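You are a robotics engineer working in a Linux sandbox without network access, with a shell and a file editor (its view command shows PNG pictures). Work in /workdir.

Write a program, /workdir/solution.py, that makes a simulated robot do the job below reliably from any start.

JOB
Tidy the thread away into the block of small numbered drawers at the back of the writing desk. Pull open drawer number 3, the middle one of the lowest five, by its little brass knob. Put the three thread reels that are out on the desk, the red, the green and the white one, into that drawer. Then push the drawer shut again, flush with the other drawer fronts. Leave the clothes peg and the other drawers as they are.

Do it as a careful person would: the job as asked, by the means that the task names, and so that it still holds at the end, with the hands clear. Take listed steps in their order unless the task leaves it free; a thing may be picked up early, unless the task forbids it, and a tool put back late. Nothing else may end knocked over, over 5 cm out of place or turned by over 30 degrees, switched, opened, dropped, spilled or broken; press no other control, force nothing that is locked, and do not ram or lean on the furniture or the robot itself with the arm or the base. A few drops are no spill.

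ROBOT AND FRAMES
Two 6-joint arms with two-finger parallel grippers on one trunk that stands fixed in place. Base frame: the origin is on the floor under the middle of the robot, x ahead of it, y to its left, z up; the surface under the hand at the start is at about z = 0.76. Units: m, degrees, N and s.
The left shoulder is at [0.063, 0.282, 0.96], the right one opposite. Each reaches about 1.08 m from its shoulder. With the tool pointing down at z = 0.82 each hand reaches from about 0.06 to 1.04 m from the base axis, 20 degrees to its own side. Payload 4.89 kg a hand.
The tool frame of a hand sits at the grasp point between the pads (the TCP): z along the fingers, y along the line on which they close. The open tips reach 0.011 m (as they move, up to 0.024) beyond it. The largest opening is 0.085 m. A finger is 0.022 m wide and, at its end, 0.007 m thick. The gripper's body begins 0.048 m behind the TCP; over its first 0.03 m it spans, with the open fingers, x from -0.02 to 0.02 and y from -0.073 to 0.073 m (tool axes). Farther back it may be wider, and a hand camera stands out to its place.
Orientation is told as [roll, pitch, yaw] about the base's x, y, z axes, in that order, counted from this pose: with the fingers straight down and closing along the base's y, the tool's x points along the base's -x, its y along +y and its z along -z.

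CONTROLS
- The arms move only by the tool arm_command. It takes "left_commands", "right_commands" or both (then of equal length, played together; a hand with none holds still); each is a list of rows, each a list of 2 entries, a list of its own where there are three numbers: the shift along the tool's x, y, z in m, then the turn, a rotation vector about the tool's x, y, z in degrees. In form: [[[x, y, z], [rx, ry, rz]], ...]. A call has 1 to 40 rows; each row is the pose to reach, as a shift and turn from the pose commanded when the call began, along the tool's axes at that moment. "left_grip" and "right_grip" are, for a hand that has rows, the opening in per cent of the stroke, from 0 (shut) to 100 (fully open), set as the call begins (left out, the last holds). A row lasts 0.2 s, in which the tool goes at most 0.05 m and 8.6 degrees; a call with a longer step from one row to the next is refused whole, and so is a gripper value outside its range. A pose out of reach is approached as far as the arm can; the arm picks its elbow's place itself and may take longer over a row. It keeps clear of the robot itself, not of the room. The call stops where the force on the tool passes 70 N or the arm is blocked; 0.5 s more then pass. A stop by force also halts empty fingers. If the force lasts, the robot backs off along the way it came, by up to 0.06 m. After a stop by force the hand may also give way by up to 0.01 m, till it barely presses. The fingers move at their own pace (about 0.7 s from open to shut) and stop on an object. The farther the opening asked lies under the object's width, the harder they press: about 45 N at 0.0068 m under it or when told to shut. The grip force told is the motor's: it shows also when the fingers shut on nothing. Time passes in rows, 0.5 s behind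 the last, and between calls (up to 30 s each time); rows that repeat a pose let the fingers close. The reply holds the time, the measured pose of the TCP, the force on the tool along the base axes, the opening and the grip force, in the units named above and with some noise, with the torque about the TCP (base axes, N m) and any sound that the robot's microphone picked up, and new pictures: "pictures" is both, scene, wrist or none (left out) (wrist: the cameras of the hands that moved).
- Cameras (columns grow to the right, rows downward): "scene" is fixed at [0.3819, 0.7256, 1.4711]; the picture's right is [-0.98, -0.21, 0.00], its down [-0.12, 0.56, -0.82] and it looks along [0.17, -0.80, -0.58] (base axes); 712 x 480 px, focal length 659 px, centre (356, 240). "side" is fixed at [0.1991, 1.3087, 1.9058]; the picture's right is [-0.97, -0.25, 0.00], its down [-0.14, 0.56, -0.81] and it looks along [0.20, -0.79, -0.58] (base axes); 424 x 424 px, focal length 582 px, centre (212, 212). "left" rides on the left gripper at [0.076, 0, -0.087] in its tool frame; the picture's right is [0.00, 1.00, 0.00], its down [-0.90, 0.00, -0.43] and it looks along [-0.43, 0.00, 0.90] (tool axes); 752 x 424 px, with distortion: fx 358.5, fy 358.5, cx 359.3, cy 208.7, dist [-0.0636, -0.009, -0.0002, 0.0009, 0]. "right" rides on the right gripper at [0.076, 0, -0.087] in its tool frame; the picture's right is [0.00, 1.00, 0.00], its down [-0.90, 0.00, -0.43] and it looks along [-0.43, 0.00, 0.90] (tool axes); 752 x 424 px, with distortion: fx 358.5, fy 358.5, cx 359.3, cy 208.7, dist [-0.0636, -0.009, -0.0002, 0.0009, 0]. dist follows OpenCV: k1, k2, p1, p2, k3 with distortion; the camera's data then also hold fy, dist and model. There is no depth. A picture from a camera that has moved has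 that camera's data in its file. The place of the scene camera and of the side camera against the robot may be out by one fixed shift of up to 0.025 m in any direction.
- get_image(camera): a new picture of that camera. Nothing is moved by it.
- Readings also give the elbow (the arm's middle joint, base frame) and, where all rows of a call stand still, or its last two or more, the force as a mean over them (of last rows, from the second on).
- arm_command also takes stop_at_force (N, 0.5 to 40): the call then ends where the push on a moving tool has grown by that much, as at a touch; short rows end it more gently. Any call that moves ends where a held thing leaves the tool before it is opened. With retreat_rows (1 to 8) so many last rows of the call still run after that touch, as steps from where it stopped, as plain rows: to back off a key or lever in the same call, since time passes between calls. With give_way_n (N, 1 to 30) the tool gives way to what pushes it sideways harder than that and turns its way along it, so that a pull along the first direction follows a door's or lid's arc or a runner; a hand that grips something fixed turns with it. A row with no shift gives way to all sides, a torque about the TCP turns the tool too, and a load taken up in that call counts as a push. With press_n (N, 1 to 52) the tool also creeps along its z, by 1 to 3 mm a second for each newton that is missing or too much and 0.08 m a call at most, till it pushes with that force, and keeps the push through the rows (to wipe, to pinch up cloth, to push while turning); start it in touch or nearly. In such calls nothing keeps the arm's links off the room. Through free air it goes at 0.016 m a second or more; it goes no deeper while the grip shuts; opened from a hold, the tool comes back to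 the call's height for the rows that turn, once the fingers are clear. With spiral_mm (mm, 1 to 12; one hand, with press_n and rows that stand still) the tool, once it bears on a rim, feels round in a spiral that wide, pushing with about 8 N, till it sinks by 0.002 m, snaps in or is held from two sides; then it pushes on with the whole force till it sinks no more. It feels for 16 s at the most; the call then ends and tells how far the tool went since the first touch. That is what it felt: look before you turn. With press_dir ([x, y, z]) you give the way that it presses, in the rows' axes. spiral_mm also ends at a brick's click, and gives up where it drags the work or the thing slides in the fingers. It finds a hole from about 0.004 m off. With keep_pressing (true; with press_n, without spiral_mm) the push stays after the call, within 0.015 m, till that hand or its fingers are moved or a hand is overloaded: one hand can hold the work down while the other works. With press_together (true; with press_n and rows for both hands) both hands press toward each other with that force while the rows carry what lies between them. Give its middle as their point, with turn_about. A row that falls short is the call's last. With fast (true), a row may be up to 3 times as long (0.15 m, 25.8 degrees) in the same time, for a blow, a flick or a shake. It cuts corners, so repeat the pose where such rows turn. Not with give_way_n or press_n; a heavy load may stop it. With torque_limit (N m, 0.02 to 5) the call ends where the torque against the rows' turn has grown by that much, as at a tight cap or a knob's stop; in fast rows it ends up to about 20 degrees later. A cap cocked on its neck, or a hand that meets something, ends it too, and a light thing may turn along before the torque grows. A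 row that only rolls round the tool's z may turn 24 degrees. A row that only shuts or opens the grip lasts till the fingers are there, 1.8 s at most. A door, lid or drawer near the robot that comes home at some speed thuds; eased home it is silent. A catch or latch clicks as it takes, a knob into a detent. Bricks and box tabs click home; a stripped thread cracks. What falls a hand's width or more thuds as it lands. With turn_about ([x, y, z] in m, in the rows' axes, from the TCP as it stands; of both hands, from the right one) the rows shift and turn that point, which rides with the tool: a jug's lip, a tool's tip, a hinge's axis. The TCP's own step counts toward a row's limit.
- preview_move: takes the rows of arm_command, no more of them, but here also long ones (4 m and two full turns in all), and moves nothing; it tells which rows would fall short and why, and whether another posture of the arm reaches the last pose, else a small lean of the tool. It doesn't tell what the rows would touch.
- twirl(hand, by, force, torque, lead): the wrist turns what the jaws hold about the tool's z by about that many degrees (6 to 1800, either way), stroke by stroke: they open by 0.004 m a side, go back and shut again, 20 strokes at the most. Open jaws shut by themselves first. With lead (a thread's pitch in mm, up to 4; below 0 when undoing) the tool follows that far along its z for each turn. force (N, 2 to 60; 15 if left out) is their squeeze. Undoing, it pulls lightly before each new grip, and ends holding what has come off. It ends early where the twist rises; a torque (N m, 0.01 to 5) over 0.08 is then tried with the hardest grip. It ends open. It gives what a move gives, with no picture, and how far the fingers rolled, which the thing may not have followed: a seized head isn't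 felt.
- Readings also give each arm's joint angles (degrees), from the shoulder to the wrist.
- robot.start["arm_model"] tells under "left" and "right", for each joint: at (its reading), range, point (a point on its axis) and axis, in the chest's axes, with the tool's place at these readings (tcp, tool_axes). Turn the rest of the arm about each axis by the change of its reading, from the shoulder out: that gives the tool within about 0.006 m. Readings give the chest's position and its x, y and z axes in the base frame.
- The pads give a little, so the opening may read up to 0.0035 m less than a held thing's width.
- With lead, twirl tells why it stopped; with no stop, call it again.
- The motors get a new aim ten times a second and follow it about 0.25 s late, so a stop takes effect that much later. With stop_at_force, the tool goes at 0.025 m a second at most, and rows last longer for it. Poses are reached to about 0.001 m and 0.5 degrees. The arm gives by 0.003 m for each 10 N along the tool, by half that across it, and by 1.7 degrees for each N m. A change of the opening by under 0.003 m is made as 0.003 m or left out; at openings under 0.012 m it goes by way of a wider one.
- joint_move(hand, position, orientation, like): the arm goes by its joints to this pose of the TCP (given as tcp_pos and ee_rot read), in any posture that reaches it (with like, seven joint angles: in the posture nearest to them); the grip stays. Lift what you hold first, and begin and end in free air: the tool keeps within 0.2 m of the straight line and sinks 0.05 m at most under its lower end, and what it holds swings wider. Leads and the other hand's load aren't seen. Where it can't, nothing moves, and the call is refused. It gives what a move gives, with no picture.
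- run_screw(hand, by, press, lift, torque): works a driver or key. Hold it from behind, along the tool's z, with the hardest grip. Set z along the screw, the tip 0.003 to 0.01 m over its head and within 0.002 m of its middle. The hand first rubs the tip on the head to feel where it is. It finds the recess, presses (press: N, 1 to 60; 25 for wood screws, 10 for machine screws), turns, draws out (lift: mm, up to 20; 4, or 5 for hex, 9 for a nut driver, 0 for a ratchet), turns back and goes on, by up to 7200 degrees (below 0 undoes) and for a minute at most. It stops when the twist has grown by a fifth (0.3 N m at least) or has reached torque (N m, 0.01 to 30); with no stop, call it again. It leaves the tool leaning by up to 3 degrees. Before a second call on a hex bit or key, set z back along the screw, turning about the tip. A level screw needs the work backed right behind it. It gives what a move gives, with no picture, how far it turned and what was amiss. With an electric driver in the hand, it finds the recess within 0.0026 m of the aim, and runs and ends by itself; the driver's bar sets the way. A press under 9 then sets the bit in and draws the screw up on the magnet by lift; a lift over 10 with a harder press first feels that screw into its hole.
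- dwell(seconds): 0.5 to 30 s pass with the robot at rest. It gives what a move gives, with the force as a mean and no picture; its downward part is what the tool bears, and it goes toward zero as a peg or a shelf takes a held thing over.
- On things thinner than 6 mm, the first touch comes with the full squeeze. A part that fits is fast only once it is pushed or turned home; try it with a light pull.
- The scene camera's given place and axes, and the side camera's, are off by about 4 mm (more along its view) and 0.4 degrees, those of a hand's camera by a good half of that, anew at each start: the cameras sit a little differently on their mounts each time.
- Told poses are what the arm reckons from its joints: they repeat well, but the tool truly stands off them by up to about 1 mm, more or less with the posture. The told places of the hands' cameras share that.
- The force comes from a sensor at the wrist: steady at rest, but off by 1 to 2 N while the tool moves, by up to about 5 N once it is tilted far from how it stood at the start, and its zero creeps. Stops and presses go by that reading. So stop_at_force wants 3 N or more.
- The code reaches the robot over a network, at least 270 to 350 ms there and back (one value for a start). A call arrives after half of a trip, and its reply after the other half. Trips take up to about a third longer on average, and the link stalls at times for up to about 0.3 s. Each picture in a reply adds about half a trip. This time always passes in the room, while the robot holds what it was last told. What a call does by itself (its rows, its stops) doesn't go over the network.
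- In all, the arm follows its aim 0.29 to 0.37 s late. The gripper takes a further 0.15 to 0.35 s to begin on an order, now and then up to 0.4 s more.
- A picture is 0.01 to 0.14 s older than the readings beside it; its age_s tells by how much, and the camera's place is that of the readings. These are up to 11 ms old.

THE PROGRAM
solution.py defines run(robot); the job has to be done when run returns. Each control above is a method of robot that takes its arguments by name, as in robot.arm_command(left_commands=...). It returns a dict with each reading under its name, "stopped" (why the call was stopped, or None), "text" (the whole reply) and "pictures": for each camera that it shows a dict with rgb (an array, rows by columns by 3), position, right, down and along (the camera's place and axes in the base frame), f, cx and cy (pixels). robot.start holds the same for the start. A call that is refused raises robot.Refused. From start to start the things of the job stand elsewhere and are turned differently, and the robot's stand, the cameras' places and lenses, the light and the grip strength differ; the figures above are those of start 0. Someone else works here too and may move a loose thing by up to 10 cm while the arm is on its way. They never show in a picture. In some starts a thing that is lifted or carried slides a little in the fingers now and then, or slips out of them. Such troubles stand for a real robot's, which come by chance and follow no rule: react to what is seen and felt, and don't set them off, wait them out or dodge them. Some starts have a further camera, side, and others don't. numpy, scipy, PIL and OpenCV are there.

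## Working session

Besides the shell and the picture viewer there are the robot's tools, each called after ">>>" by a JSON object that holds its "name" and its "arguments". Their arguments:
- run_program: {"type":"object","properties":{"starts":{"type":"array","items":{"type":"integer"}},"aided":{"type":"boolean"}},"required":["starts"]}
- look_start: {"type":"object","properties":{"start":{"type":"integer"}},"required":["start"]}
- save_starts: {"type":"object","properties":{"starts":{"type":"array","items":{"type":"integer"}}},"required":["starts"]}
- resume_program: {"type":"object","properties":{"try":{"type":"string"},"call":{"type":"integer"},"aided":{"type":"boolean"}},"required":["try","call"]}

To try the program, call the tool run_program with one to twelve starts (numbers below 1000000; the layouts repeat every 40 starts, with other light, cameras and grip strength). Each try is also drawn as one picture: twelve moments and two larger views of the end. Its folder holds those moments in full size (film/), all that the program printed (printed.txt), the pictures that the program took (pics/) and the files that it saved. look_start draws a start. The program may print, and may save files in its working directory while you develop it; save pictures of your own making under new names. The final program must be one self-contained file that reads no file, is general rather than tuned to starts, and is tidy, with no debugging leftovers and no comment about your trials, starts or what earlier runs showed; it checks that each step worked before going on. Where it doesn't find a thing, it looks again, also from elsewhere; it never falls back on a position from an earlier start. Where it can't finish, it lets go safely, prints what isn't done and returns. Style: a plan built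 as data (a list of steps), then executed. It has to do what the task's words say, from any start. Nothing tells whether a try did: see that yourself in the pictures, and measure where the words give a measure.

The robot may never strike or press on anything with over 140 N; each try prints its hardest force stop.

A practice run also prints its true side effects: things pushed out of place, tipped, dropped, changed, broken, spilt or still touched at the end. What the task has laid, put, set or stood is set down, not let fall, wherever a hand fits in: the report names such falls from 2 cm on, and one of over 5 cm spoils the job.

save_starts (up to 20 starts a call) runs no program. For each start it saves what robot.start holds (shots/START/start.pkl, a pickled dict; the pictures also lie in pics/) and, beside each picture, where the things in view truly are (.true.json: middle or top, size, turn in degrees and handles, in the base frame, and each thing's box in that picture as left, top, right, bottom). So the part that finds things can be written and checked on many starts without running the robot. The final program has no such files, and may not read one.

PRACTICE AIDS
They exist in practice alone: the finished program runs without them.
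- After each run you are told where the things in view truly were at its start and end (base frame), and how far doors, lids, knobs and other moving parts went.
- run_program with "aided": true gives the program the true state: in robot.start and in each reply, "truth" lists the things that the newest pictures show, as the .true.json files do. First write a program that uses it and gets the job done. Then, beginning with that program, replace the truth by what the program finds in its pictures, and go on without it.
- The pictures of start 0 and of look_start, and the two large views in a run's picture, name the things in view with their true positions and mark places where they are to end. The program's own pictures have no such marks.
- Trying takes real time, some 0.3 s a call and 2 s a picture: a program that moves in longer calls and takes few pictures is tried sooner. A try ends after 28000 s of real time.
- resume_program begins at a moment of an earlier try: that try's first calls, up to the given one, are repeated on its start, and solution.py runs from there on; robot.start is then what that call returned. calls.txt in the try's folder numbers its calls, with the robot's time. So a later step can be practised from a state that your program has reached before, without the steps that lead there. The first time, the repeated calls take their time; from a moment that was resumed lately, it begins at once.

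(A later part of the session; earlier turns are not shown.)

>>> {"name": "run_program", "arguments": {"starts": [76,78,79,44], "aided": false}}

```text
start 76: the program ran to its end; ended at 290 s after 112 calls; force stops 0; side effects: none; picture: runs/014_start76/film.png
truly, at the start (base frame, m): sewing drawer number three middle [0.898, 0.22, 0.815], slid to 0.0 (shut 0.0, open 0.133); thread reel middle [0.573, 0.027, 0.781], turned 58.0 degrees; thread reel middle [0.6, -0.076, 0.781], turned 34.0 degrees; thread reel middle [0.594, -0.145, 0.781], turned -89.0 degrees; sewing drawer number fifteen middle [0.898, -0.138, 1.045], slid to 0.0 (shut 0.0, open 0.133); desk fan vanes middle [0.803, -0.4, 1.025], turned to 0.0 degrees (shut 0.0, open 180.0); sewing drawer number twelve middle [0.898, 0.399, 1.045], slid to 0.0 (shut 0.0, open 0.133); thread reel middle [0.94, -0.164, 1.034], turned -93.0 degrees; sewing drawer number thirteen middle [0.898, 0.22, 1.045], slid to 0.0 (shut 0.0, open 0.133); sewing drawer number fourteen middle [0.898, 0.041, 1.045], slid to 0.0 (shut 0.0, open 0.133); sewing drawer number ten middle [0.898, -0.138, 0.93], slid to 0.0 (shut 0.0, open 0.133)
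truly, at the end (base frame, m): sewing drawer number three middle [0.898, 0.22, 0.815], slid to 0.0 (shut 0.0, open 0.133); thread reel middle [0.884, 0.267, 0.804], turned 56.0 degrees; thread reel middle [0.883, 0.173, 0.804], turned 41.0 degrees; thread reel middle [0.91, 0.216, 0.804], turned 166.0 degrees; desk fan vanes middle [0.803, -0.4, 1.025], turned to 0.0 degrees (shut 0.0, open 180.0); sewing drawer number eleven middle [0.898, 0.579, 1.045], slid to 0.0 (shut 0.0, open 0.133); sewing drawer number twelve middle [0.898, 0.399, 1.045], slid to 0.0 (shut 0.0, open 0.133); desk fan speed dial middle [0.775, -0.4, 0.807], turned to 0.0 degrees (shut 0.0, open 120.0); sewing drawer number six middle [0.898, 0.579, 0.93], slid to 0.0 (shut 0.0, open 0.133); desk fan middle [0.845, -0.4, 0.959], turned -90.0 degrees; sewing drawer number seven middle [0.898, 0.399, 0.93], slid to 0.0 (shut 0.0, open 0.133)
truly, parts that move: sewing drawer number three slides from 0 (shut) to 133 (open) mm: 0 at the start, 0 to 132.6 on the way, 0 at the end; sewing drawer number fifteen slides from 0 (shut) to 133 (open) mm: 0 at the start, 0 to 0 on the way, 0 at the end; desk fan vanes turns from 0 (shut) to 180 (open) degrees: 0 at the start, 0 to 0 on the way, 0 at the end; sewing drawer number twelve slides from 0 (shut) to 133 (open) mm: 0 at the start, 0 to 0 on the way, 0 at the end; sewing drawer number thirteen slides from 0 (shut) to 133 (open) mm: 0 at the start, 0 to 0 on the way, 0 at the end; sewing drawer number fourteen slides from 0 (shut) to 133 (open) mm: 0 at the start, 0 to 0 on the way, 0 at the end; sewing drawer number ten slides from 0 (shut) to 133 (open) mm: 0 at the start, 0 to 0 on the way, 0 at the end; desk fan speed dial turns from 0 (shut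) to 120 (open) degrees: 0 at the start, 0 to 0 on the way, 0 at the end
Done: draw the hands back.
Done: find the block of drawers.
Done: measure where drawer 3 is.
Done: clear the way and pull drawer 3 open.
Trouble: the reel slipped out of the fingers.
Done: put the three reels into the drawer.
Done: push the drawer shut.
Done: take the hands clear.

start 78: the program ran to its end; ended at 280 s after 111 calls; force stops 0; side effects: none; picture: runs/014_start78/film.png
truly, at the start (base frame, m): sewing drawer number three middle [0.948, 0.12, 0.815], slid to 0.0 (shut 0.0, open 0.133); thread reel middle [0.581, -0.072, 0.781], turned 110.0 degrees; thread reel middle [0.694, 0.003, 0.781], turned 31.0 degrees; thread reel middle [0.603, -0.215, 0.781], turned 53.0 degrees; sewing drawer number fifteen middle [0.948, -0.238, 1.045], slid to 0.0 (shut 0.0, open 0.133); clothes peg middle [0.699, -0.25, 0.765], turned -90.0 degrees; sewing drawer number fourteen middle [0.948, -0.059, 1.045], slid to 0.0 (shut 0.0, open 0.133); desk fan vanes middle [0.853, -0.5, 1.025], turned to 0.0 degrees (shut 0.0, open 180.0); sewing drawer number ten middle [0.948, -0.238, 0.93], slid to 0.0 (shut 0.0, open 0.133); sewing drawer number nine middle [0.948, -0.059, 0.93], slid to 0.0 (shut 0.0, open 0.133); sewing drawer number thirteen middle [0.948, 0.12, 1.045], slid to 0.0 (shut 0.0, open 0.133); thread reel middle [0.992, -0.032, 1.034], turned -88.0 degrees; sewing drawer number twelve middle [0.948, 0.299, 1.045], slid to 0.0 (shut 0.0, open 0.133)
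truly, at the end (base frame, m): sewing drawer number three middle [0.948, 0.12, 0.815], slid to 0.0 (shut 0.0, open 0.133); thread reel middle [0.935, 0.168, 0.804], turned 107.0 degrees; thread reel middle [0.96, 0.118, 0.804], turned 31.0 degrees; thread reel middle [0.934, 0.073, 0.804], turned 67.0 degrees; desk fan vanes middle [0.853, -0.5, 1.025], turned to 0.0 degrees (shut 0.0, open 180.0); sewing drawer number eleven middle [0.948, 0.478, 1.045], slid to 0.0 (shut 0.0, open 0.133); sewing drawer number twelve middle [0.948, 0.299, 1.045], slid to 0.0 (shut 0.0, open 0.133); sewing drawer number six middle [0.948, 0.478, 0.93], slid to 0.0 (shut 0.0, open 0.133); sewing drawer number seven middle [0.948, 0.299, 0.93], slid to 0.0 (shut 0.0, open 0.133); desk fan speed dial middle [0.825, -0.5, 0.807], turned to 0.0 degrees (shut 0.0, open 120.0); desk fan middle [0.895, -0.5, 0.959], turned -90.0 degrees
truly, parts that move: sewing drawer number three slides from 0 (shut) to 133 (open) mm: 0 at the start, 0 to 132.6 on the way, 0 at the end; sewing drawer number fifteen slides from 0 (shut) to 133 (open) mm: 0 at the start, 0 to 0 on the way, 0 at the end; sewing drawer number fourteen slides from 0 (shut) to 133 (open) mm: 0 at the start, 0 to 0 on the way, 0 at the end; desk fan vanes turns from 0 (shut) to 180 (open) degrees: 0 at the start, 0 to 0 on the way, 0 at the end; sewing drawer number ten slides from 0 (shut) to 133 (open) mm: 0 at the start, 0 to 0 on the way, 0 at the end; sewing drawer number nine slides from 0 (shut) to 133 (open) mm: 0 at the start, 0 to 0 on the way, 0 at the end; sewing drawer number thirteen slides from 0 (shut) to 133 (open) mm: 0 at the start, 0 to 0 on the way, 0 at the end; sewing drawer number twelve slides from 0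 (shut) to 133 (open) mm: 0 at the start, 0 to 0 on the way, 0 at the end
Done: draw the hands back.
Done: find the block of drawers.
Done: measure where drawer 3 is.
Done: clear the way and pull drawer 3 open.
Trouble: the reel is no longer where it was.
Done: put the three reels into the drawer.
Done: push the drawer shut.
Done: take the hands clear.

start 79: the program ran to its end; ended at 263 s after 99 calls; force stops 0; side effects: none; picture: runs/014_start79/film.png
truly, at the start (base frame, m): sewing drawer number three middle [0.898, 0.02, 0.815], slid to 0.0 (shut 0.0, open 0.133); thread reel middle [0.568, -0.077, 0.781], turned 51.0 degrees; thread reel middle [0.617, -0.149, 0.781], turned -84.0 degrees; thread reel middle [0.632, -0.4, 0.781], turned -158.0 degrees; sewing drawer number twelve middle [0.898, 0.199, 1.045], slid to 0.0 (shut 0.0, open 0.133); sewing drawer number thirteen middle [0.898, 0.02, 1.045], slid to 0.0 (shut 0.0, open 0.133); sewing drawer number fifteen middle [0.898, -0.338, 1.045], slid to 0.0 (shut 0.0, open 0.133); sewing drawer number seven middle [0.898, 0.199, 0.93], slid to 0.0 (shut 0.0, open 0.133); sewing drawer number eight middle [0.898, 0.02, 0.93], slid to 0.0 (shut 0.0, open 0.133); sewing drawer number fourteen middle [0.898, -0.159, 1.045], slid to 0.0 (shut 0.0, open 0.133); sewing drawer number eleven middle [0.898, 0.378, 1.045], slid to 0.0 (shut 0.0, open 0.133)
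truly, at the end (base frame, m): sewing drawer number three middle [0.898, 0.02, 0.815], slid to 0.0 (shut 0.0, open 0.133); thread reel middle [0.884, 0.064, 0.804], turned 53.0 degrees; thread reel middle [0.883, -0.029, 0.804], turned -91.0 degrees; thread reel middle [0.909, 0.017, 0.804], turned -137.0 degrees; desk fan vanes middle [0.803, -0.6, 1.025], turned to 0.0 degrees (shut 0.0, open 180.0); sewing drawer number eleven middle [0.898, 0.378, 1.045], slid to 0.0 (shut 0.0, open 0.133); sewing drawer number twelve middle [0.898, 0.199, 1.045], slid to 0.0 (shut 0.0, open 0.133); sewing drawer number six middle [0.898, 0.378, 0.93], slid to 0.0 (shut 0.0, open 0.133); sewing drawer number seven middle [0.898, 0.199, 0.93], slid to 0.0 (shut 0.0, open 0.133); desk fan middle [0.845, -0.6, 0.959], turned -90.0 degrees
truly, parts that move: sewing drawer number three slides from 0 (shut) to 133 (open) mm: 0 at the start, 0 to 132.6 on the way, 0 at the end; sewing drawer number twelve slides from 0 (shut) to 133 (open) mm: 0 at the start, 0 to 0 on the way, 0 at the end; sewing drawer number thirteen slides from 0 (shut) to 133 (open) mm: 0 at the start, 0 to 0 on the way, 0 at the end; sewing drawer number fifteen slides from 0 (shut) to 133 (open) mm: 0 at the start, 0 to 0 on the way, 0 at the end; sewing drawer number seven slides from 0 (shut) to 133 (open) mm: 0 at the start, 0 to 0 on the way, 0 at the end; sewing drawer number eight slides from 0 (shut) to 133 (open) mm: 0 at the start, 0 to 0 on the way, 0 at the end; sewing drawer number fourteen slides from 0 (shut) to 133 (open) mm: 0 at the start, 0 to 0 on the way, 0 at the end; sewing drawer number eleven slides from 0 (shut) to 133 (open) mm: 0 at the start, 0 to 0 on the way, 0 at the end
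Done: draw the hands back.
Done: find the block of drawers.
Done: measure where drawer 3 is.
Done: clear the way and pull drawer 3 open.
Done: put the three reels into the drawer.
Done: push the drawer shut.
Done: take the hands clear.

start 44: the program ran to its end; ended at 226 s after 87 calls; force stops 0; side effects: none; picture: runs/014_start44/film.png
truly, at the start (base frame, m): sewing drawer number three middle [0.898, 0.17, 0.815], slid to 0.0 (shut 0.0, open 0.133); thread reel middle [0.521, -0.075, 0.781], turned -32.0 degrees; thread reel middle [0.611, -0.16, 0.781], turned -30.0 degrees; thread reel middle [0.603, -0.296, 0.781], turned 11.0 degrees; sewing drawer number fifteen middle [0.898, -0.188, 1.045], slid to 0.0 (shut 0.0, open 0.133); clothes peg middle [0.569, -0.2, 0.765], turned -90.0 degrees; sewing drawer number thirteen middle [0.898, 0.17, 1.045], slid to 0.0 (shut 0.0, open 0.133); desk fan vanes middle [0.803, -0.45, 1.025], turned to 0.0 degrees (shut 0.0, open 180.0); sewing drawer number twelve middle [0.898, 0.349, 1.045], slid to 0.0 (shut 0.0, open 0.133); sewing drawer number fourteen middle [0.898, -0.009, 1.045], slid to 0.0 (shut 0.0, open 0.133); sewing drawer number ten middle [0.898, -0.188, 0.93], slid to 0.0 (shut 0.0, open 0.133); thread reel middle [0.943, -0.16, 1.034], turned -92.0 degrees; sewing drawer number eight middle [0.898, 0.17, 0.93], slid to 0.0 (shut 0.0, open 0.133)
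truly, at the end (base frame, m): sewing drawer number three middle [0.898, 0.17, 0.815], slid to 0.0 (shut 0.0, open 0.133); thread reel middle [0.883, 0.217, 0.804], turned -33.0 degrees; thread reel middle [0.884, 0.123, 0.804], turned -27.0 degrees; thread reel middle [0.909, 0.169, 0.804], turned 12.0 degrees; desk fan vanes middle [0.803, -0.45, 1.025], turned to 0.0 degrees (shut 0.0, open 180.0); sewing drawer number eleven middle [0.898, 0.528, 1.045], slid to 0.0 (shut 0.0, open 0.133); sewing drawer number twelve middle [0.898, 0.349, 1.045], slid to 0.0 (shut 0.0, open 0.133); sewing drawer number six middle [0.898, 0.528, 0.93], slid to 0.0 (shut 0.0, open 0.133); sewing drawer number seven middle [0.898, 0.349, 0.93], slid to 0.0 (shut 0.0, open 0.133); desk fan speed dial middle [0.775, -0.45, 0.807], turned to 0.0 degrees (shut 0.0, open 120.0); desk fan middle [0.845, -0.45, 0.959], turned -90.0 degrees
truly, parts that move: sewing drawer number three slides from 0 (shut) to 133 (open) mm: 0 at the start, 0 to 132.6 on the way, 0 at the end; sewing drawer number fifteen slides from 0 (shut) to 133 (open) mm: 0 at the start, 0 to 0 on the way, 0 at the end; sewing drawer number thirteen slides from 0 (shut) to 133 (open) mm: 0 at the start, 0 to 0 on the way, 0 at the end; desk fan vanes turns from 0 (shut) to 180 (open) degrees: 0 at the start, 0 to 0 on the way, 0 at the end; sewing drawer number twelve slides from 0 (shut) to 133 (open) mm: 0 at the start, 0 to 0 on the way, 0 at the end; sewing drawer number fourteen slides from 0 (shut) to 133 (open) mm: 0 at the start, 0 to 0 on the way, 0 at the end; sewing drawer number ten slides from 0 (shut) to 133 (open) mm: 0 at the start, 0 to 0 on the way, 0 at the end; sewing drawer number eight slides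 from 0 (shut) to 133 (open) mm: 0 at the start, 0 to 0 on the way, 0 at the end
Done: draw the hands back.
Done: find the block of drawers.
Done: measure where drawer 3 is.
Done: clear the way and pull drawer 3 open.
Done: put the three reels into the drawer.
Done: push the drawer shut.
Done: take the hands clear.
```

View /workdir/runs/014_start76/film.png

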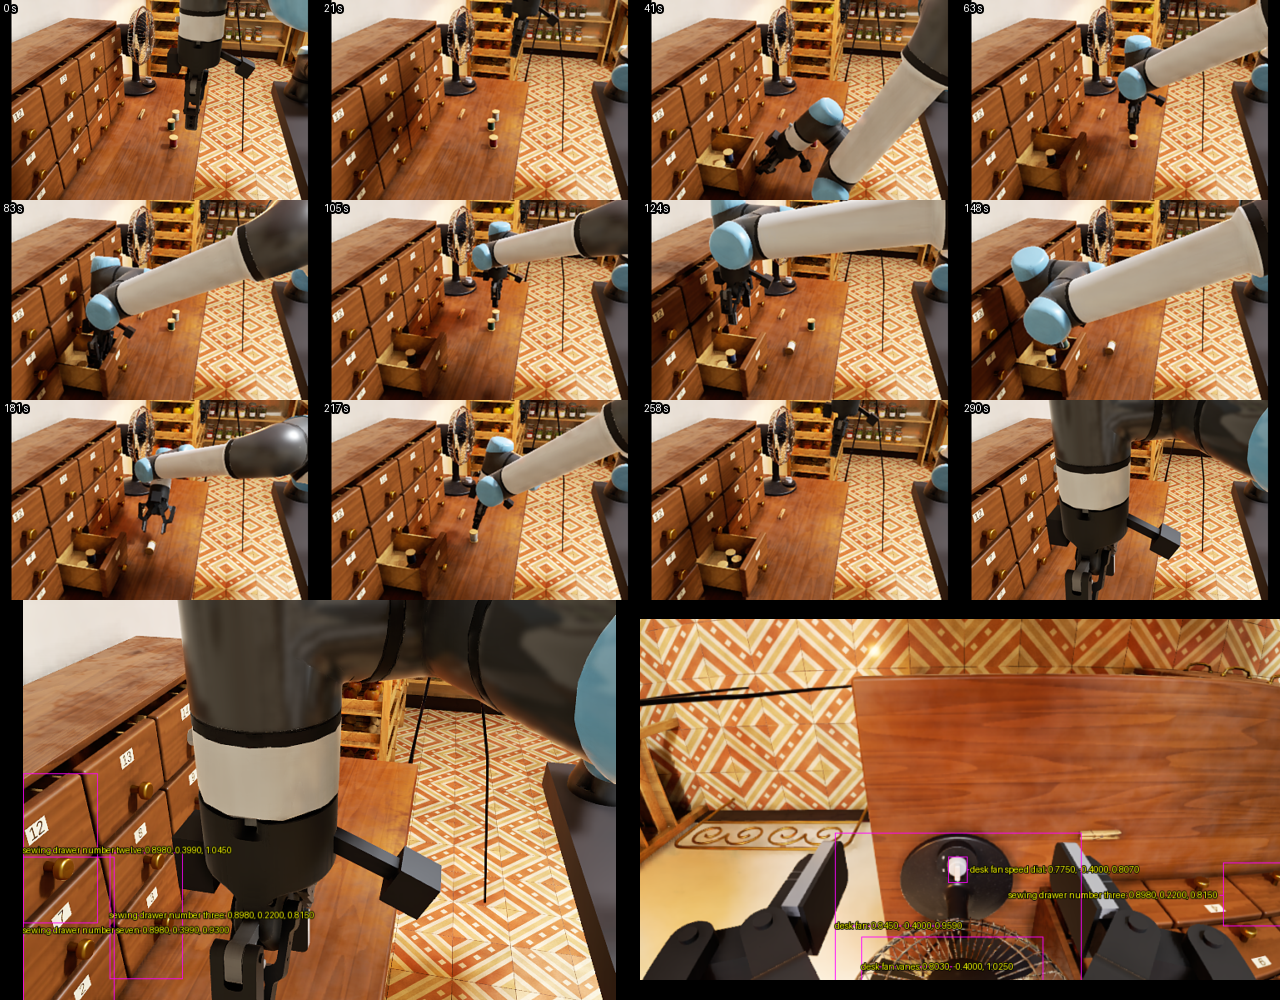

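```bash
cd /workdir && cp solution.py dev/final_v1.py && cut -c1-220 runs/014_start76/calls.txt | sed -n 20,75p
```

```text
20 48.6 s arm_command
21 51.2 s arm_command
22 51.5 s get_image
23 55.1 s arm_command
24 55.4 s get_image
25 58.9 s arm_command
26 59.2 s get_image
27 62.7 s arm_command
28 66.1 s arm_command
29 68.9 s arm_command
30 70.9 s arm_command
31 71.2 s get_image
32 75.7 s arm_command
33 76.0 s get_image
34 78.6 s arm_command
35 82.8 s arm_command
36 86.8 s arm_command
37 89.4 s arm_command
38 92.2 s arm_command
39 94.3 s arm_command
40 96.5 s arm_command
41 96.9 s get_image
42 101.0 s arm_command
43 101.2 s get_image
44 104.7 s arm_command
45 108.0 s arm_command
46 110.9 s arm_command
47 112.8 s arm_command
48 113.2 s get_image
49 116.1 s arm_command
50 117.8 s arm_command
51 120.5 s arm_command
52 120.8 s get_image
53 124.4 s arm_command
54 124.7 s get_image
55 128.4 s arm_command
56 128.7 s get_image
57 131.8 s arm_command
58 135.4 s arm_command
59 138.2 s arm_command
60 140.2 s arm_command
61 140.5 s get_image
62 145.5 s arm_command
63 145.8 s get_image
64 148.2 s arm_command
65 152.2 s arm_command
66 156.2 s arm_command
67 158.8 s arm_command
68 161.5 s arm_command
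69 163.7 s arm_command
70 165.9 s arm_command
71 166.2 s get_image
72 174.2 s arm_command
73 174.5 s get_image
74 180.9 s arm_command
75 184.3 s arm_command
```

>>> {"name": "run_program", "arguments": {"starts": [1001,2042,3083,4125,5166,6207,7248,8289,9330,10371,11412,12453], "aided": false}}

```text
start 1001: the program ran to its end; ended at 328 s after 126 calls; force stops 0; side effects: none; picture: runs/015_start1001/film.png
truly, at the start (base frame, m): sewing drawer number three middle [0.798, 0.17, 0.815], slid to 0.0 (shut 0.0, open 0.133); thread reel middle [0.431, 0.136, 0.781], turned -145.0 degrees; thread reel middle [0.586, 0.183, 0.781], turned -112.0 degrees; thread reel middle [0.487, -0.305, 0.781], turned -4.0 degrees; sewing drawer number twelve middle [0.798, 0.35, 1.045], slid to 0.0 (shut 0.0, open 0.133); sewing drawer number thirteen middle [0.798, 0.17, 1.045], slid to 0.0 (shut 0.0, open 0.133); sewing drawer number seven middle [0.798, 0.35, 0.93], slid to 0.0 (shut 0.0, open 0.133); sewing drawer number eight middle [0.798, 0.17, 0.93], slid to 0.0 (shut 0.0, open 0.133); sewing drawer number fifteen middle [0.798, -0.187, 1.045], slid to 0.0 (shut 0.0, open 0.133); sewing drawer number fourteen middle [0.798, -0.009, 1.045], slid to 0.0 (shut 0.0, open 0.133); sewing drawer number eleven middle [0.798, 0.529, 1.045], slid to 0.0 (shut 0.0, open 0.133); thread reel middle [0.843, -0.16, 1.034], turned -92.0 degrees; thread reel middle [0.84, -0.214, 1.034], turned -93.0 degrees; sewing drawer number ten middle [0.798, -0.187, 0.93], slid to 0.0 (shut 0.0, open 0.133); clothes peg middle [0.535, -0.2, 0.765], turned -90.0 degrees; thread reel middle [0.842, 0.018, 1.034], turned -88.0 degrees
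truly, at the end (base frame, m): sewing drawer number three middle [0.798, 0.17, 0.815], slid to 0.0 (shut 0.0, open 0.133); thread reel middle [0.784, 0.217, 0.804], turned -144.0 degrees; thread reel middle [0.784, 0.123, 0.804], turned -107.0 degrees; thread reel middle [0.809, 0.168, 0.804], turned 72.0 degrees; desk fan vanes middle [0.703, -0.45, 1.025], turned to 0.0 degrees (shut 0.0, open 180.0); sewing drawer number eleven middle [0.798, 0.529, 1.045], slid to 0.0 (shut 0.0, open 0.133); desk fan speed dial middle [0.675, -0.45, 0.807], turned to 0.0 degrees (shut 0.0, open 120.0); sewing drawer number twelve middle [0.798, 0.35, 1.045], slid to 0.0 (shut 0.0, open 0.133); desk fan middle [0.745, -0.45, 0.959], turned -90.0 degrees; sewing drawer number six middle [0.798, 0.529, 0.93], slid to 0.0 (shut 0.0, open 0.133); sewing drawer number seven middle [0.798, 0.35, 0.93], slid to 0.0 (shut 0.0, open 0.133)
truly, parts that move: sewing drawer number three slides from 0 (shut) to 133 (open) mm: 0 at the start, 0 to 132.6 on the way, 0 at the end; sewing drawer number twelve slides from 0 (shut) to 133 (open) mm: 0 at the start, 0 to 0 on the way, 0 at the end; sewing drawer number thirteen slides from 0 (shut) to 133 (open) mm: 0 at the start, 0 to 0 on the way, 0 at the end; sewing drawer number seven slides from 0 (shut) to 133 (open) mm: 0 at the start, 0 to 0 on the way, 0 at the end; sewing drawer number eight slides from 0 (shut) to 133 (open) mm: 0 at the start, 0 to 0 on the way, 0 at the end; sewing drawer number fifteen slides from 0 (shut) to 133 (open) mm: 0 at the start, 0 to 0 on the way, 0 at the end; sewing drawer number fourteen slides from 0 (shut) to 133 (open) mm: 0 at the start, 0 to 0 on the way, 0 at the end; sewing drawer number eleven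 slides from 0 (shut) to 133 (open) mm: 0 at the start, 0 to 0 on the way, 0 at the end
Done: draw the hands back.
Done: find the block of drawers.
Done: measure where drawer 3 is.
Done: clear the way and pull drawer 3 open.
Trouble: the reel slipped out of the fingers.
Done: put the three reels into the drawer.
Done: push the drawer shut.
Done: take the hands clear.

start 2042: the program ran to its end; ended at 221 s after 87 calls; force stops 0; side effects: none; picture: runs/015_start2042/film.png
truly, at the start (base frame, m): sewing drawer number three middle [0.848, 0.17, 0.815], slid to 0.0 (shut 0.0, open 0.133); thread reel middle [0.632, -0.068, 0.781], turned -175.0 degrees; thread reel middle [0.721, -0.102, 0.781], turned -123.0 degrees; thread reel middle [0.647, -0.171, 0.781], turned 19.0 degrees; sewing drawer number fifteen middle [0.848, -0.188, 1.045], slid to 0.0 (shut 0.0, open 0.133); sewing drawer number fourteen middle [0.848, -0.009, 1.045], slid to 0.0 (shut 0.0, open 0.133); thread reel middle [0.893, -0.16, 1.034], turned -92.0 degrees; sewing drawer number ten middle [0.848, -0.188, 0.93], slid to 0.0 (shut 0.0, open 0.133); desk fan vanes middle [0.753, -0.45, 1.025], turned to 0.0 degrees (shut 0.0, open 180.0); sewing drawer number nine middle [0.848, -0.009, 0.93], slid to 0.0 (shut 0.0, open 0.133); sewing drawer number thirteen middle [0.848, 0.17, 1.045], slid to 0.0 (shut 0.0, open 0.133); clothes peg middle [0.708, -0.2, 0.765], turned -90.0 degrees; thread reel middle [0.892, 0.018, 1.034], turned -88.0 degrees; sewing drawer number twelve middle [0.848, 0.349, 1.045], slid to 0.0 (shut 0.0, open 0.133); sewing drawer number five middle [0.848, -0.188, 0.815], slid to 0.0 (shut 0.0, open 0.133); desk fan middle [0.795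, -0.45, 0.959], turned -90.0 degrees
truly, at the end (base frame, m): sewing drawer number three middle [0.848, 0.17, 0.815], slid to 0.0 (shut 0.0, open 0.133); thread reel middle [0.834, 0.215, 0.804], turned -175.0 degrees; thread reel middle [0.86, 0.17, 0.804], turned -123.0 degrees; thread reel middle [0.833, 0.124, 0.804], turned 18.0 degrees; desk fan vanes middle [0.753, -0.45, 1.025], turned to 0.0 degrees (shut 0.0, open 180.0); sewing drawer number twelve middle [0.848, 0.349, 1.045], slid to 0.0 (shut 0.0, open 0.133); desk fan speed dial middle [0.725, -0.45, 0.807], turned to 0.0 degrees (shut 0.0, open 120.0); desk fan middle [0.795, -0.45, 0.959], turned -90.0 degrees; sewing drawer number six middle [0.848, 0.528, 0.93], slid to 0.0 (shut 0.0, open 0.133); sewing drawer number seven middle [0.848, 0.349, 0.93], slid to 0.0 (shut 0.0, open 0.133)
truly, parts that move: sewing drawer number three slides from 0 (shut) to 133 (open) mm: 0 at the start, 0 to 132.6 on the way, 0 at the end; sewing drawer number fifteen slides from 0 (shut) to 133 (open) mm: 0 at the start, 0 to 0 on the way, 0 at the end; sewing drawer number fourteen slides from 0 (shut) to 133 (open) mm: 0 at the start, 0 to 0 on the way, 0 at the end; sewing drawer number ten slides from 0 (shut) to 133 (open) mm: 0 at the start, 0 to 0 on the way, 0 at the end; desk fan vanes turns from 0 (shut) to 180 (open) degrees: 0 at the start, 0 to 0 on the way, 0 at the end; sewing drawer number nine slides from 0 (shut) to 133 (open) mm: 0 at the start, 0 to 0 on the way, 0 at the end; sewing drawer number thirteen slides from 0 (shut) to 133 (open) mm: 0 at the start, 0 to 0 on the way, 0 at the end; sewing drawer number twelve slides from 0 (shut) to 133 (open) mm: 0 at the start, 0 to 0 on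 the way, 0 at the end
Done: draw the hands back.
Done: find the block of drawers.
Done: measure where drawer 3 is.
Done: clear the way and pull drawer 3 open.
Done: put the three reels into the drawer.
Done: push the drawer shut.
Done: take the hands clear.

start 3083: the program ran to its end; ended at 259 s after 99 calls; force stops 0; side effects: none; picture: runs/015_start3083/film.png
truly, at the start (base frame, m): sewing drawer number three middle [0.748, 0.07, 0.815], slid to 0.0 (shut 0.0, open 0.133); thread reel middle [0.603, -0.174, 0.781], turned -26.0 degrees; thread reel middle [0.548, 0.104, 0.781], turned -143.0 degrees; thread reel middle [0.592, -0.325, 0.781], turned 105.0 degrees; sewing drawer number thirteen middle [0.748, 0.07, 1.045], slid to 0.0 (shut 0.0, open 0.133); sewing drawer number twelve middle [0.748, 0.249, 1.045], slid to 0.0 (shut 0.0, open 0.133); sewing drawer number fifteen middle [0.748, -0.288, 1.045], slid to 0.0 (shut 0.0, open 0.133); sewing drawer number fourteen middle [0.748, -0.109, 1.045], slid to 0.0 (shut 0.0, open 0.133); sewing drawer number eight middle [0.748, 0.07, 0.93], slid to 0.0 (shut 0.0, open 0.133); sewing drawer number seven middle [0.748, 0.249, 0.93], slid to 0.0 (shut 0.0, open 0.133); sewing drawer number ten middle [0.748, -0.288, 0.93], slid to 0.0 (shut 0.0, open 0.133); sewing drawer number nine middle [0.748, -0.109, 0.93], slid to 0.0 (shut 0.0, open 0.133); sewing drawer number eleven middle [0.748, 0.428, 1.045], slid to 0.0 (shut 0.0, open 0.133); sewing drawer number two middle [0.748, 0.249, 0.815], slid to 0.0 (shut 0.0, open 0.133); desk fan vanes middle [0.653, -0.55, 1.025], turned to 0.0 degrees (shut 0.0, open 180.0); clothes peg middle [0.531, -0.3, 0.765], turned -90.0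 degrees
truly, at the end (base frame, m): sewing drawer number three middle [0.748, 0.07, 0.815], slid to 0.0 (shut 0.0, open 0.133); thread reel middle [0.734, 0.024, 0.804], turned -24.0 degrees; thread reel middle [0.734, 0.117, 0.804], turned -142.0 degrees; thread reel middle [0.756, 0.07, 0.804], turned 105.0 degrees; desk fan vanes middle [0.653, -0.55, 1.025], turned to 0.0 degrees (shut 0.0, open 180.0); desk fan speed dial middle [0.625, -0.55, 0.807], turned to 0.0 degrees (shut 0.0, open 120.0); desk fan middle [0.695, -0.55, 0.959], turned -90.0 degrees; sewing drawer number six middle [0.748, 0.428, 0.93], slid to 0.0 (shut 0.0, open 0.133); sewing drawer number seven middle [0.748, 0.249, 0.93], slid to 0.0 (shut 0.0, open 0.133)
truly, parts that move: sewing drawer number three slides from 0 (shut) to 133 (open) mm: 0 at the start, 0 to 132.6 on the way, 0 at the end; sewing drawer number thirteen slides from 0 (shut) to 133 (open) mm: 0 at the start, 0 to 0 on the way, 0 at the end; sewing drawer number twelve slides from 0 (shut) to 133 (open) mm: 0 at the start, 0 to 0 on the way, 0 at the end; sewing drawer number fifteen slides from 0 (shut) to 133 (open) mm: 0 at the start, 0 to 0 on the way, 0 at the end; sewing drawer number fourteen slides from 0 (shut) to 133 (open) mm: 0 at the start, 0 to 0 on the way, 0 at the end; sewing drawer number eight slides from 0 (shut) to 133 (open) mm: 0 at the start, 0 to 0 on the way, 0 at the end; sewing drawer number seven slides from 0 (shut) to 133 (open) mm: 0 at the start, 0 to 0 on the way, 0 at the end; sewing drawer number ten slides from 0 (shut) to 133 (open) mm: 0 at the start, 0 to 0 on the way, 0 at the end
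Done: draw the hands back.
Done: find the block of drawers.
Done: measure where drawer 3 is.
Done: clear the way and pull drawer 3 open.
Done: put the three reels into the drawer.
Done: push the drawer shut.
Done: take the hands clear.

start 4125: the program ran to its end; ended at 268 s after 99 calls; force stops 0; side effects: none; picture: runs/015_start4125/film.png
truly, at the start (base frame, m): sewing drawer number three middle [0.848, 0.02, 0.815], slid to 0.0 (shut 0.0, open 0.133); thread reel middle [0.617, -0.158, 0.781], turned 38.0 degrees; thread reel middle [0.546, -0.162, 0.781], turned -109.0 degrees; thread reel middle [0.644, -0.397, 0.781], turned 137.0 degrees; sewing drawer number twelve middle [0.848, 0.199, 1.045], slid to 0.0 (shut 0.0, open 0.133); sewing drawer number thirteen middle [0.848, 0.02, 1.045], slid to 0.0 (shut 0.0, open 0.133); sewing drawer number seven middle [0.848, 0.199, 0.93], slid to 0.0 (shut 0.0, open 0.133); sewing drawer number eleven middle [0.848, 0.378, 1.045], slid to 0.0 (shut 0.0, open 0.133); sewing drawer number fifteen middle [0.848, -0.338, 1.045], slid to 0.0 (shut 0.0, open 0.133); sewing drawer number eight middle [0.848, 0.02, 0.93], slid to 0.0 (shut 0.0, open 0.133); sewing drawer number fourteen middle [0.848, -0.159, 1.045], slid to 0.0 (shut 0.0, open 0.133); sewing drawer number six middle [0.848, 0.378, 0.93], slid to 0.0 (shut 0.0, open 0.133); sewing drawer number two middle [0.848, 0.199, 0.815], slid to 0.0 (shut 0.0, open 0.133); desk fan vanes middle [0.753, -0.6, 1.025], turned to 0.0 degrees (shut 0.0, open 180.0); clothes peg middle [0.55, -0.41, 0.765], turned -90.0 degrees
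truly, at the end (base frame, m): sewing drawer number three middle [0.848, 0.02, 0.815], slid to 0.0 (shut 0.0, open 0.133); thread reel middle [0.835, -0.025, 0.804], turned 39.0 degrees; thread reel middle [0.834, 0.068, 0.804], turned -108.0 degrees; thread reel middle [0.857, 0.023, 0.804], turned 158.0 degrees; desk fan vanes middle [0.753, -0.6, 1.025], turned to 0.0 degrees (shut 0.0, open 180.0); sewing drawer number eleven middle [0.848, 0.378, 1.045], slid to 0.0 (shut 0.0, open 0.133); desk fan speed dial middle [0.725, -0.6, 0.807], turned to 0.0 degrees (shut 0.0, open 120.0); desk fan middle [0.795, -0.6, 0.959], turned -90.0 degrees; sewing drawer number twelve middle [0.848, 0.199, 1.045], slid to 0.0 (shut 0.0, open 0.133); sewing drawer number six middle [0.848, 0.378, 0.93], slid to 0.0 (shut 0.0, open 0.133); clothes peg middle [0.55, -0.41, 0.765], turned -90.0 degrees; sewing drawer number seven middle [0.848, 0.199, 0.93], slid to 0.0 (shut 0.0, open 0.133)
truly, parts that move: sewing drawer number three slides from 0 (shut) to 133 (open) mm: 0 at the start, 0 to 132.6 on the way, 0 at the end; sewing drawer number twelve slides from 0 (shut) to 133 (open) mm: 0 at the start, 0 to 0 on the way, 0 at the end; sewing drawer number thirteen slides from 0 (shut) to 133 (open) mm: 0 at the start, 0 to 0 on the way, 0 at the end; sewing drawer number seven slides from 0 (shut) to 133 (open) mm: 0 at the start, 0 to 0 on the way, 0 at the end; sewing drawer number eleven slides from 0 (shut) to 133 (open) mm: 0 at the start, 0 to 0 on the way, 0 at the end; sewing drawer number fifteen slides from 0 (shut) to 133 (open) mm: 0 at the start, 0 to 0 on the way, 0 at the end; sewing drawer number eight slides from 0 (shut) to 133 (open) mm: 0 at the start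, 0 to 0 on the way, 0 at the end; sewing drawer number fourteen slides from 0 (shut) to 133 (open) mm: 0 at the start, 0 to 0 on the way, 0 at the end
Done: draw the hands back.
Done: find the block of drawers.
Done: measure where drawer 3 is.
Done: clear the way and pull drawer 3 open.
Done: put the three reels into the drawer.
Done: push the drawer shut.
Done: take the hands clear.

start 5166: the program ran to its end; ended at 215 s after 87 calls; force stops 0; side effects: none; picture: runs/015_start5166/film.png
truly, at the start (base frame, m): sewing drawer number three middle [0.948, 0.17, 0.815], slid to 0.0 (shut 0.0, open 0.133); thread reel middle [0.697, -0.012, 0.781], turned -120.0 degrees; thread reel middle [0.82, -0.051, 0.781], turned -156.0 degrees; thread reel middle [0.571, 0.071, 0.781], turned 26.0 degrees; sewing drawer number twelve middle [0.948, 0.349, 1.045], slid to 0.0 (shut 0.0, open 0.133); clothes peg middle [0.703, -0.2, 0.765], turned -90.0 degrees; sewing drawer number fifteen middle [0.948, -0.188, 1.045], slid to 0.0 (shut 0.0, open 0.133); desk fan vanes middle [0.853, -0.45, 1.025], turned to 0.0 degrees (shut 0.0, open 180.0); sewing drawer number eleven middle [0.948, 0.528, 1.045], slid to 0.0 (shut 0.0, open 0.133); sewing drawer number seven middle [0.948, 0.349, 0.93], slid to 0.0 (shut 0.0, open 0.133)
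truly, at the end (base frame, m): sewing drawer number three middle [0.948, 0.17, 0.815], slid to 0.0 (shut 0.0, open 0.133); thread reel middle [0.934, 0.123, 0.804], turned -116.0 degrees; thread reel middle [0.958, 0.171, 0.804], turned -157.0 degrees; thread reel middle [0.934, 0.218, 0.804], turned 24.0 degrees; desk fan vanes middle [0.853, -0.45, 1.025], turned to 0.0 degrees (shut 0.0, open 180.0); sewing drawer number eleven middle [0.948, 0.528, 1.045], slid to 0.0 (shut 0.0, open 0.133); sewing drawer number twelve middle [0.948, 0.349, 1.045], slid to 0.0 (shut 0.0, open 0.133); desk fan speed dial middle [0.825, -0.45, 0.807], turned to 0.0 degrees (shut 0.0, open 120.0); desk fan middle [0.895, -0.45, 0.959], turned -90.0 degrees; sewing drawer number six middle [0.948, 0.528, 0.93], slid to 0.0 (shut 0.0, open 0.133); sewing drawer number seven middle [0.948, 0.349, 0.93], slid to 0.0 (shut 0.0, open 0.133)
truly, parts that move: sewing drawer number three slides from 0 (shut) to 133 (open) mm: 0 at the start, 0 to 132.6 on the way, 0 at the end; sewing drawer number twelve slides from 0 (shut) to 133 (open) mm: 0 at the start, 0 to 0 on the way, 0 at the end; sewing drawer number fifteen slides from 0 (shut) to 133 (open) mm: 0 at the start, 0 to 0 on the way, 0 at the end; desk fan vanes turns from 0 (shut) to 180 (open) degrees: 0 at the start, 0 to 0 on the way, 0 at the end; sewing drawer number eleven slides from 0 (shut) to 133 (open) mm: 0 at the start, 0 to 0 on the way, 0 at the end; sewing drawer number seven slides from 0 (shut) to 133 (open) mm: 0 at the start, 0 to 0 on the way, 0 at the end; desk fan speed dial turns from 0 (shut) to 120 (open) degrees: 0 at the start, 0 to 0 on the way, 0 at the end; sewing drawer number thirteen slides from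 0 (shut) to 133 (open) mm: 0 at the start, 0 to 0 on the way, 0 at the end
Done: draw the hands back.
Done: find the block of drawers.
Done: measure where drawer 3 is.
Done: clear the way and pull drawer 3 open.
Done: put the three reels into the drawer.
Done: push the drawer shut.
Done: take the hands clear.

start 6207: the program ran to its end; ended at 353 s after 141 calls; force stops 0; side effects: none; picture: runs/015_start6207/film.png
truly, at the start (base frame, m): sewing drawer number three middle [0.848, 0.02, 0.815], slid to 0.0 (shut 0.0, open 0.133); thread reel middle [0.698, -0.072, 0.781], turned 109.0 degrees; thread reel middle [0.64, -0.3, 0.781], turned 40.0 degrees; thread reel middle [0.712, -0.202, 0.781], turned -109.0 degrees; sewing drawer number fifteen middle [0.848, -0.338, 1.045], slid to 0.0 (shut 0.0, open 0.133); sewing drawer number fourteen middle [0.848, -0.159, 1.045], slid to 0.0 (shut 0.0, open 0.133); sewing drawer number twelve middle [0.848, 0.199, 1.045], slid to 0.0 (shut 0.0, open 0.133); sewing drawer number ten middle [0.848, -0.338, 0.93], slid to 0.0 (shut 0.0, open 0.133); desk fan vanes middle [0.753, -0.6, 1.025], turned to 0.0 degrees (shut 0.0, open 180.0); sewing drawer number thirteen middle [0.848, 0.02, 1.045], slid to 0.0 (shut 0.0, open 0.133); sewing drawer number seven middle [0.848, 0.199, 0.93], slid to 0.0 (shut 0.0, open 0.133); thread reel middle [0.893, 0.173, 1.034], turned -92.0 degrees; thread reel middle [0.891, 0.225, 1.034], turned -87.0 degrees; sewing drawer number nine middle [0.848, -0.159, 0.93], slid to 0.0 (shut 0.0, open 0.133); sewing drawer number eleven middle [0.848, 0.378, 1.045], slid to 0.0 (shut 0.0, open 0.133); clothes peg middle [0.682, -0.35, 0.765], turned -90.0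 degrees
truly, at the end (base frame, m): sewing drawer number three middle [0.848, 0.02, 0.815], slid to 0.0 (shut 0.0, open 0.133); thread reel middle [0.835, 0.071, 0.804], turned 42.0 degrees; thread reel middle [0.835, -0.025, 0.804], turned -120.0 degrees; thread reel middle [0.858, 0.022, 0.804], turned -109.0 degrees; desk fan vanes middle [0.753, -0.6, 1.025], turned to 0.0 degrees (shut 0.0, open 180.0); sewing drawer number eleven middle [0.848, 0.378, 1.045], slid to 0.0 (shut 0.0, open 0.133); sewing drawer number twelve middle [0.848, 0.199, 1.045], slid to 0.0 (shut 0.0, open 0.133); sewing drawer number six middle [0.848, 0.378, 0.93], slid to 0.0 (shut 0.0, open 0.133); thread reel middle [0.891, 0.406, 1.034], turned -85.0 degrees; sewing drawer number seven middle [0.848, 0.199, 0.93], slid to 0.0 (shut 0.0, open 0.133); thread reel middle [0.891, 0.225, 1.034], turned -87.0 degrees; desk fan speed dial middle [0.725, -0.6, 0.807], turned to 0.0 degrees (shut 0.0, open 120.0); desk fan middle [0.795, -0.6, 0.959], turned -90.0 degrees; thread reel middle [0.893, 0.173, 1.034], turned -92.0 degrees
truly, parts that move: sewing drawer number three slides from 0 (shut) to 133 (open) mm: 0 at the start, 0 to 132.6 on the way, 0 at the end; sewing drawer number fifteen slides from 0 (shut) to 133 (open) mm: 0 at the start, 0 to 0 on the way, 0 at the end; sewing drawer number fourteen slides from 0 (shut) to 133 (open) mm: 0 at the start, 0 to 0 on the way, 0 at the end; sewing drawer number twelve slides from 0 (shut) to 133 (open) mm: 0 at the start, 0 to 0 on the way, 0 at the end; sewing drawer number ten slides from 0 (shut) to 133 (open) mm: 0 at the start, 0 to 0 on the way, 0 at the end; desk fan vanes turns from 0 (shut) to 180 (open) degrees: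 0 at the start, 0 to 0 on the way, 0 at the end; sewing drawer number thirteen slides from 0 (shut) to 133 (open) mm: 0 at the start, 0 to 0 on the way, 0 at the end; sewing drawer number seven slides from 0 (shut) to 133 (open) mm: 0 at the start, 0 to 0 on the way, 0 at the end
Done: draw the hands back.
Done: find the block of drawers.
Done: measure where drawer 3 is.
Trouble: the reel is no longer where it was.
Trouble: the reel slipped out of the fingers.
Done: clear the way and pull drawer 3 open.
Trouble: the reel slipped out of the fingers.
Done: put the three reels into the drawer.
Done: push the drawer shut.
Done: take the hands clear.

start 7248: the program ran to its end; ended at 284 s after 112 calls; force stops 0; side effects: none; picture: runs/015_start7248/film.png
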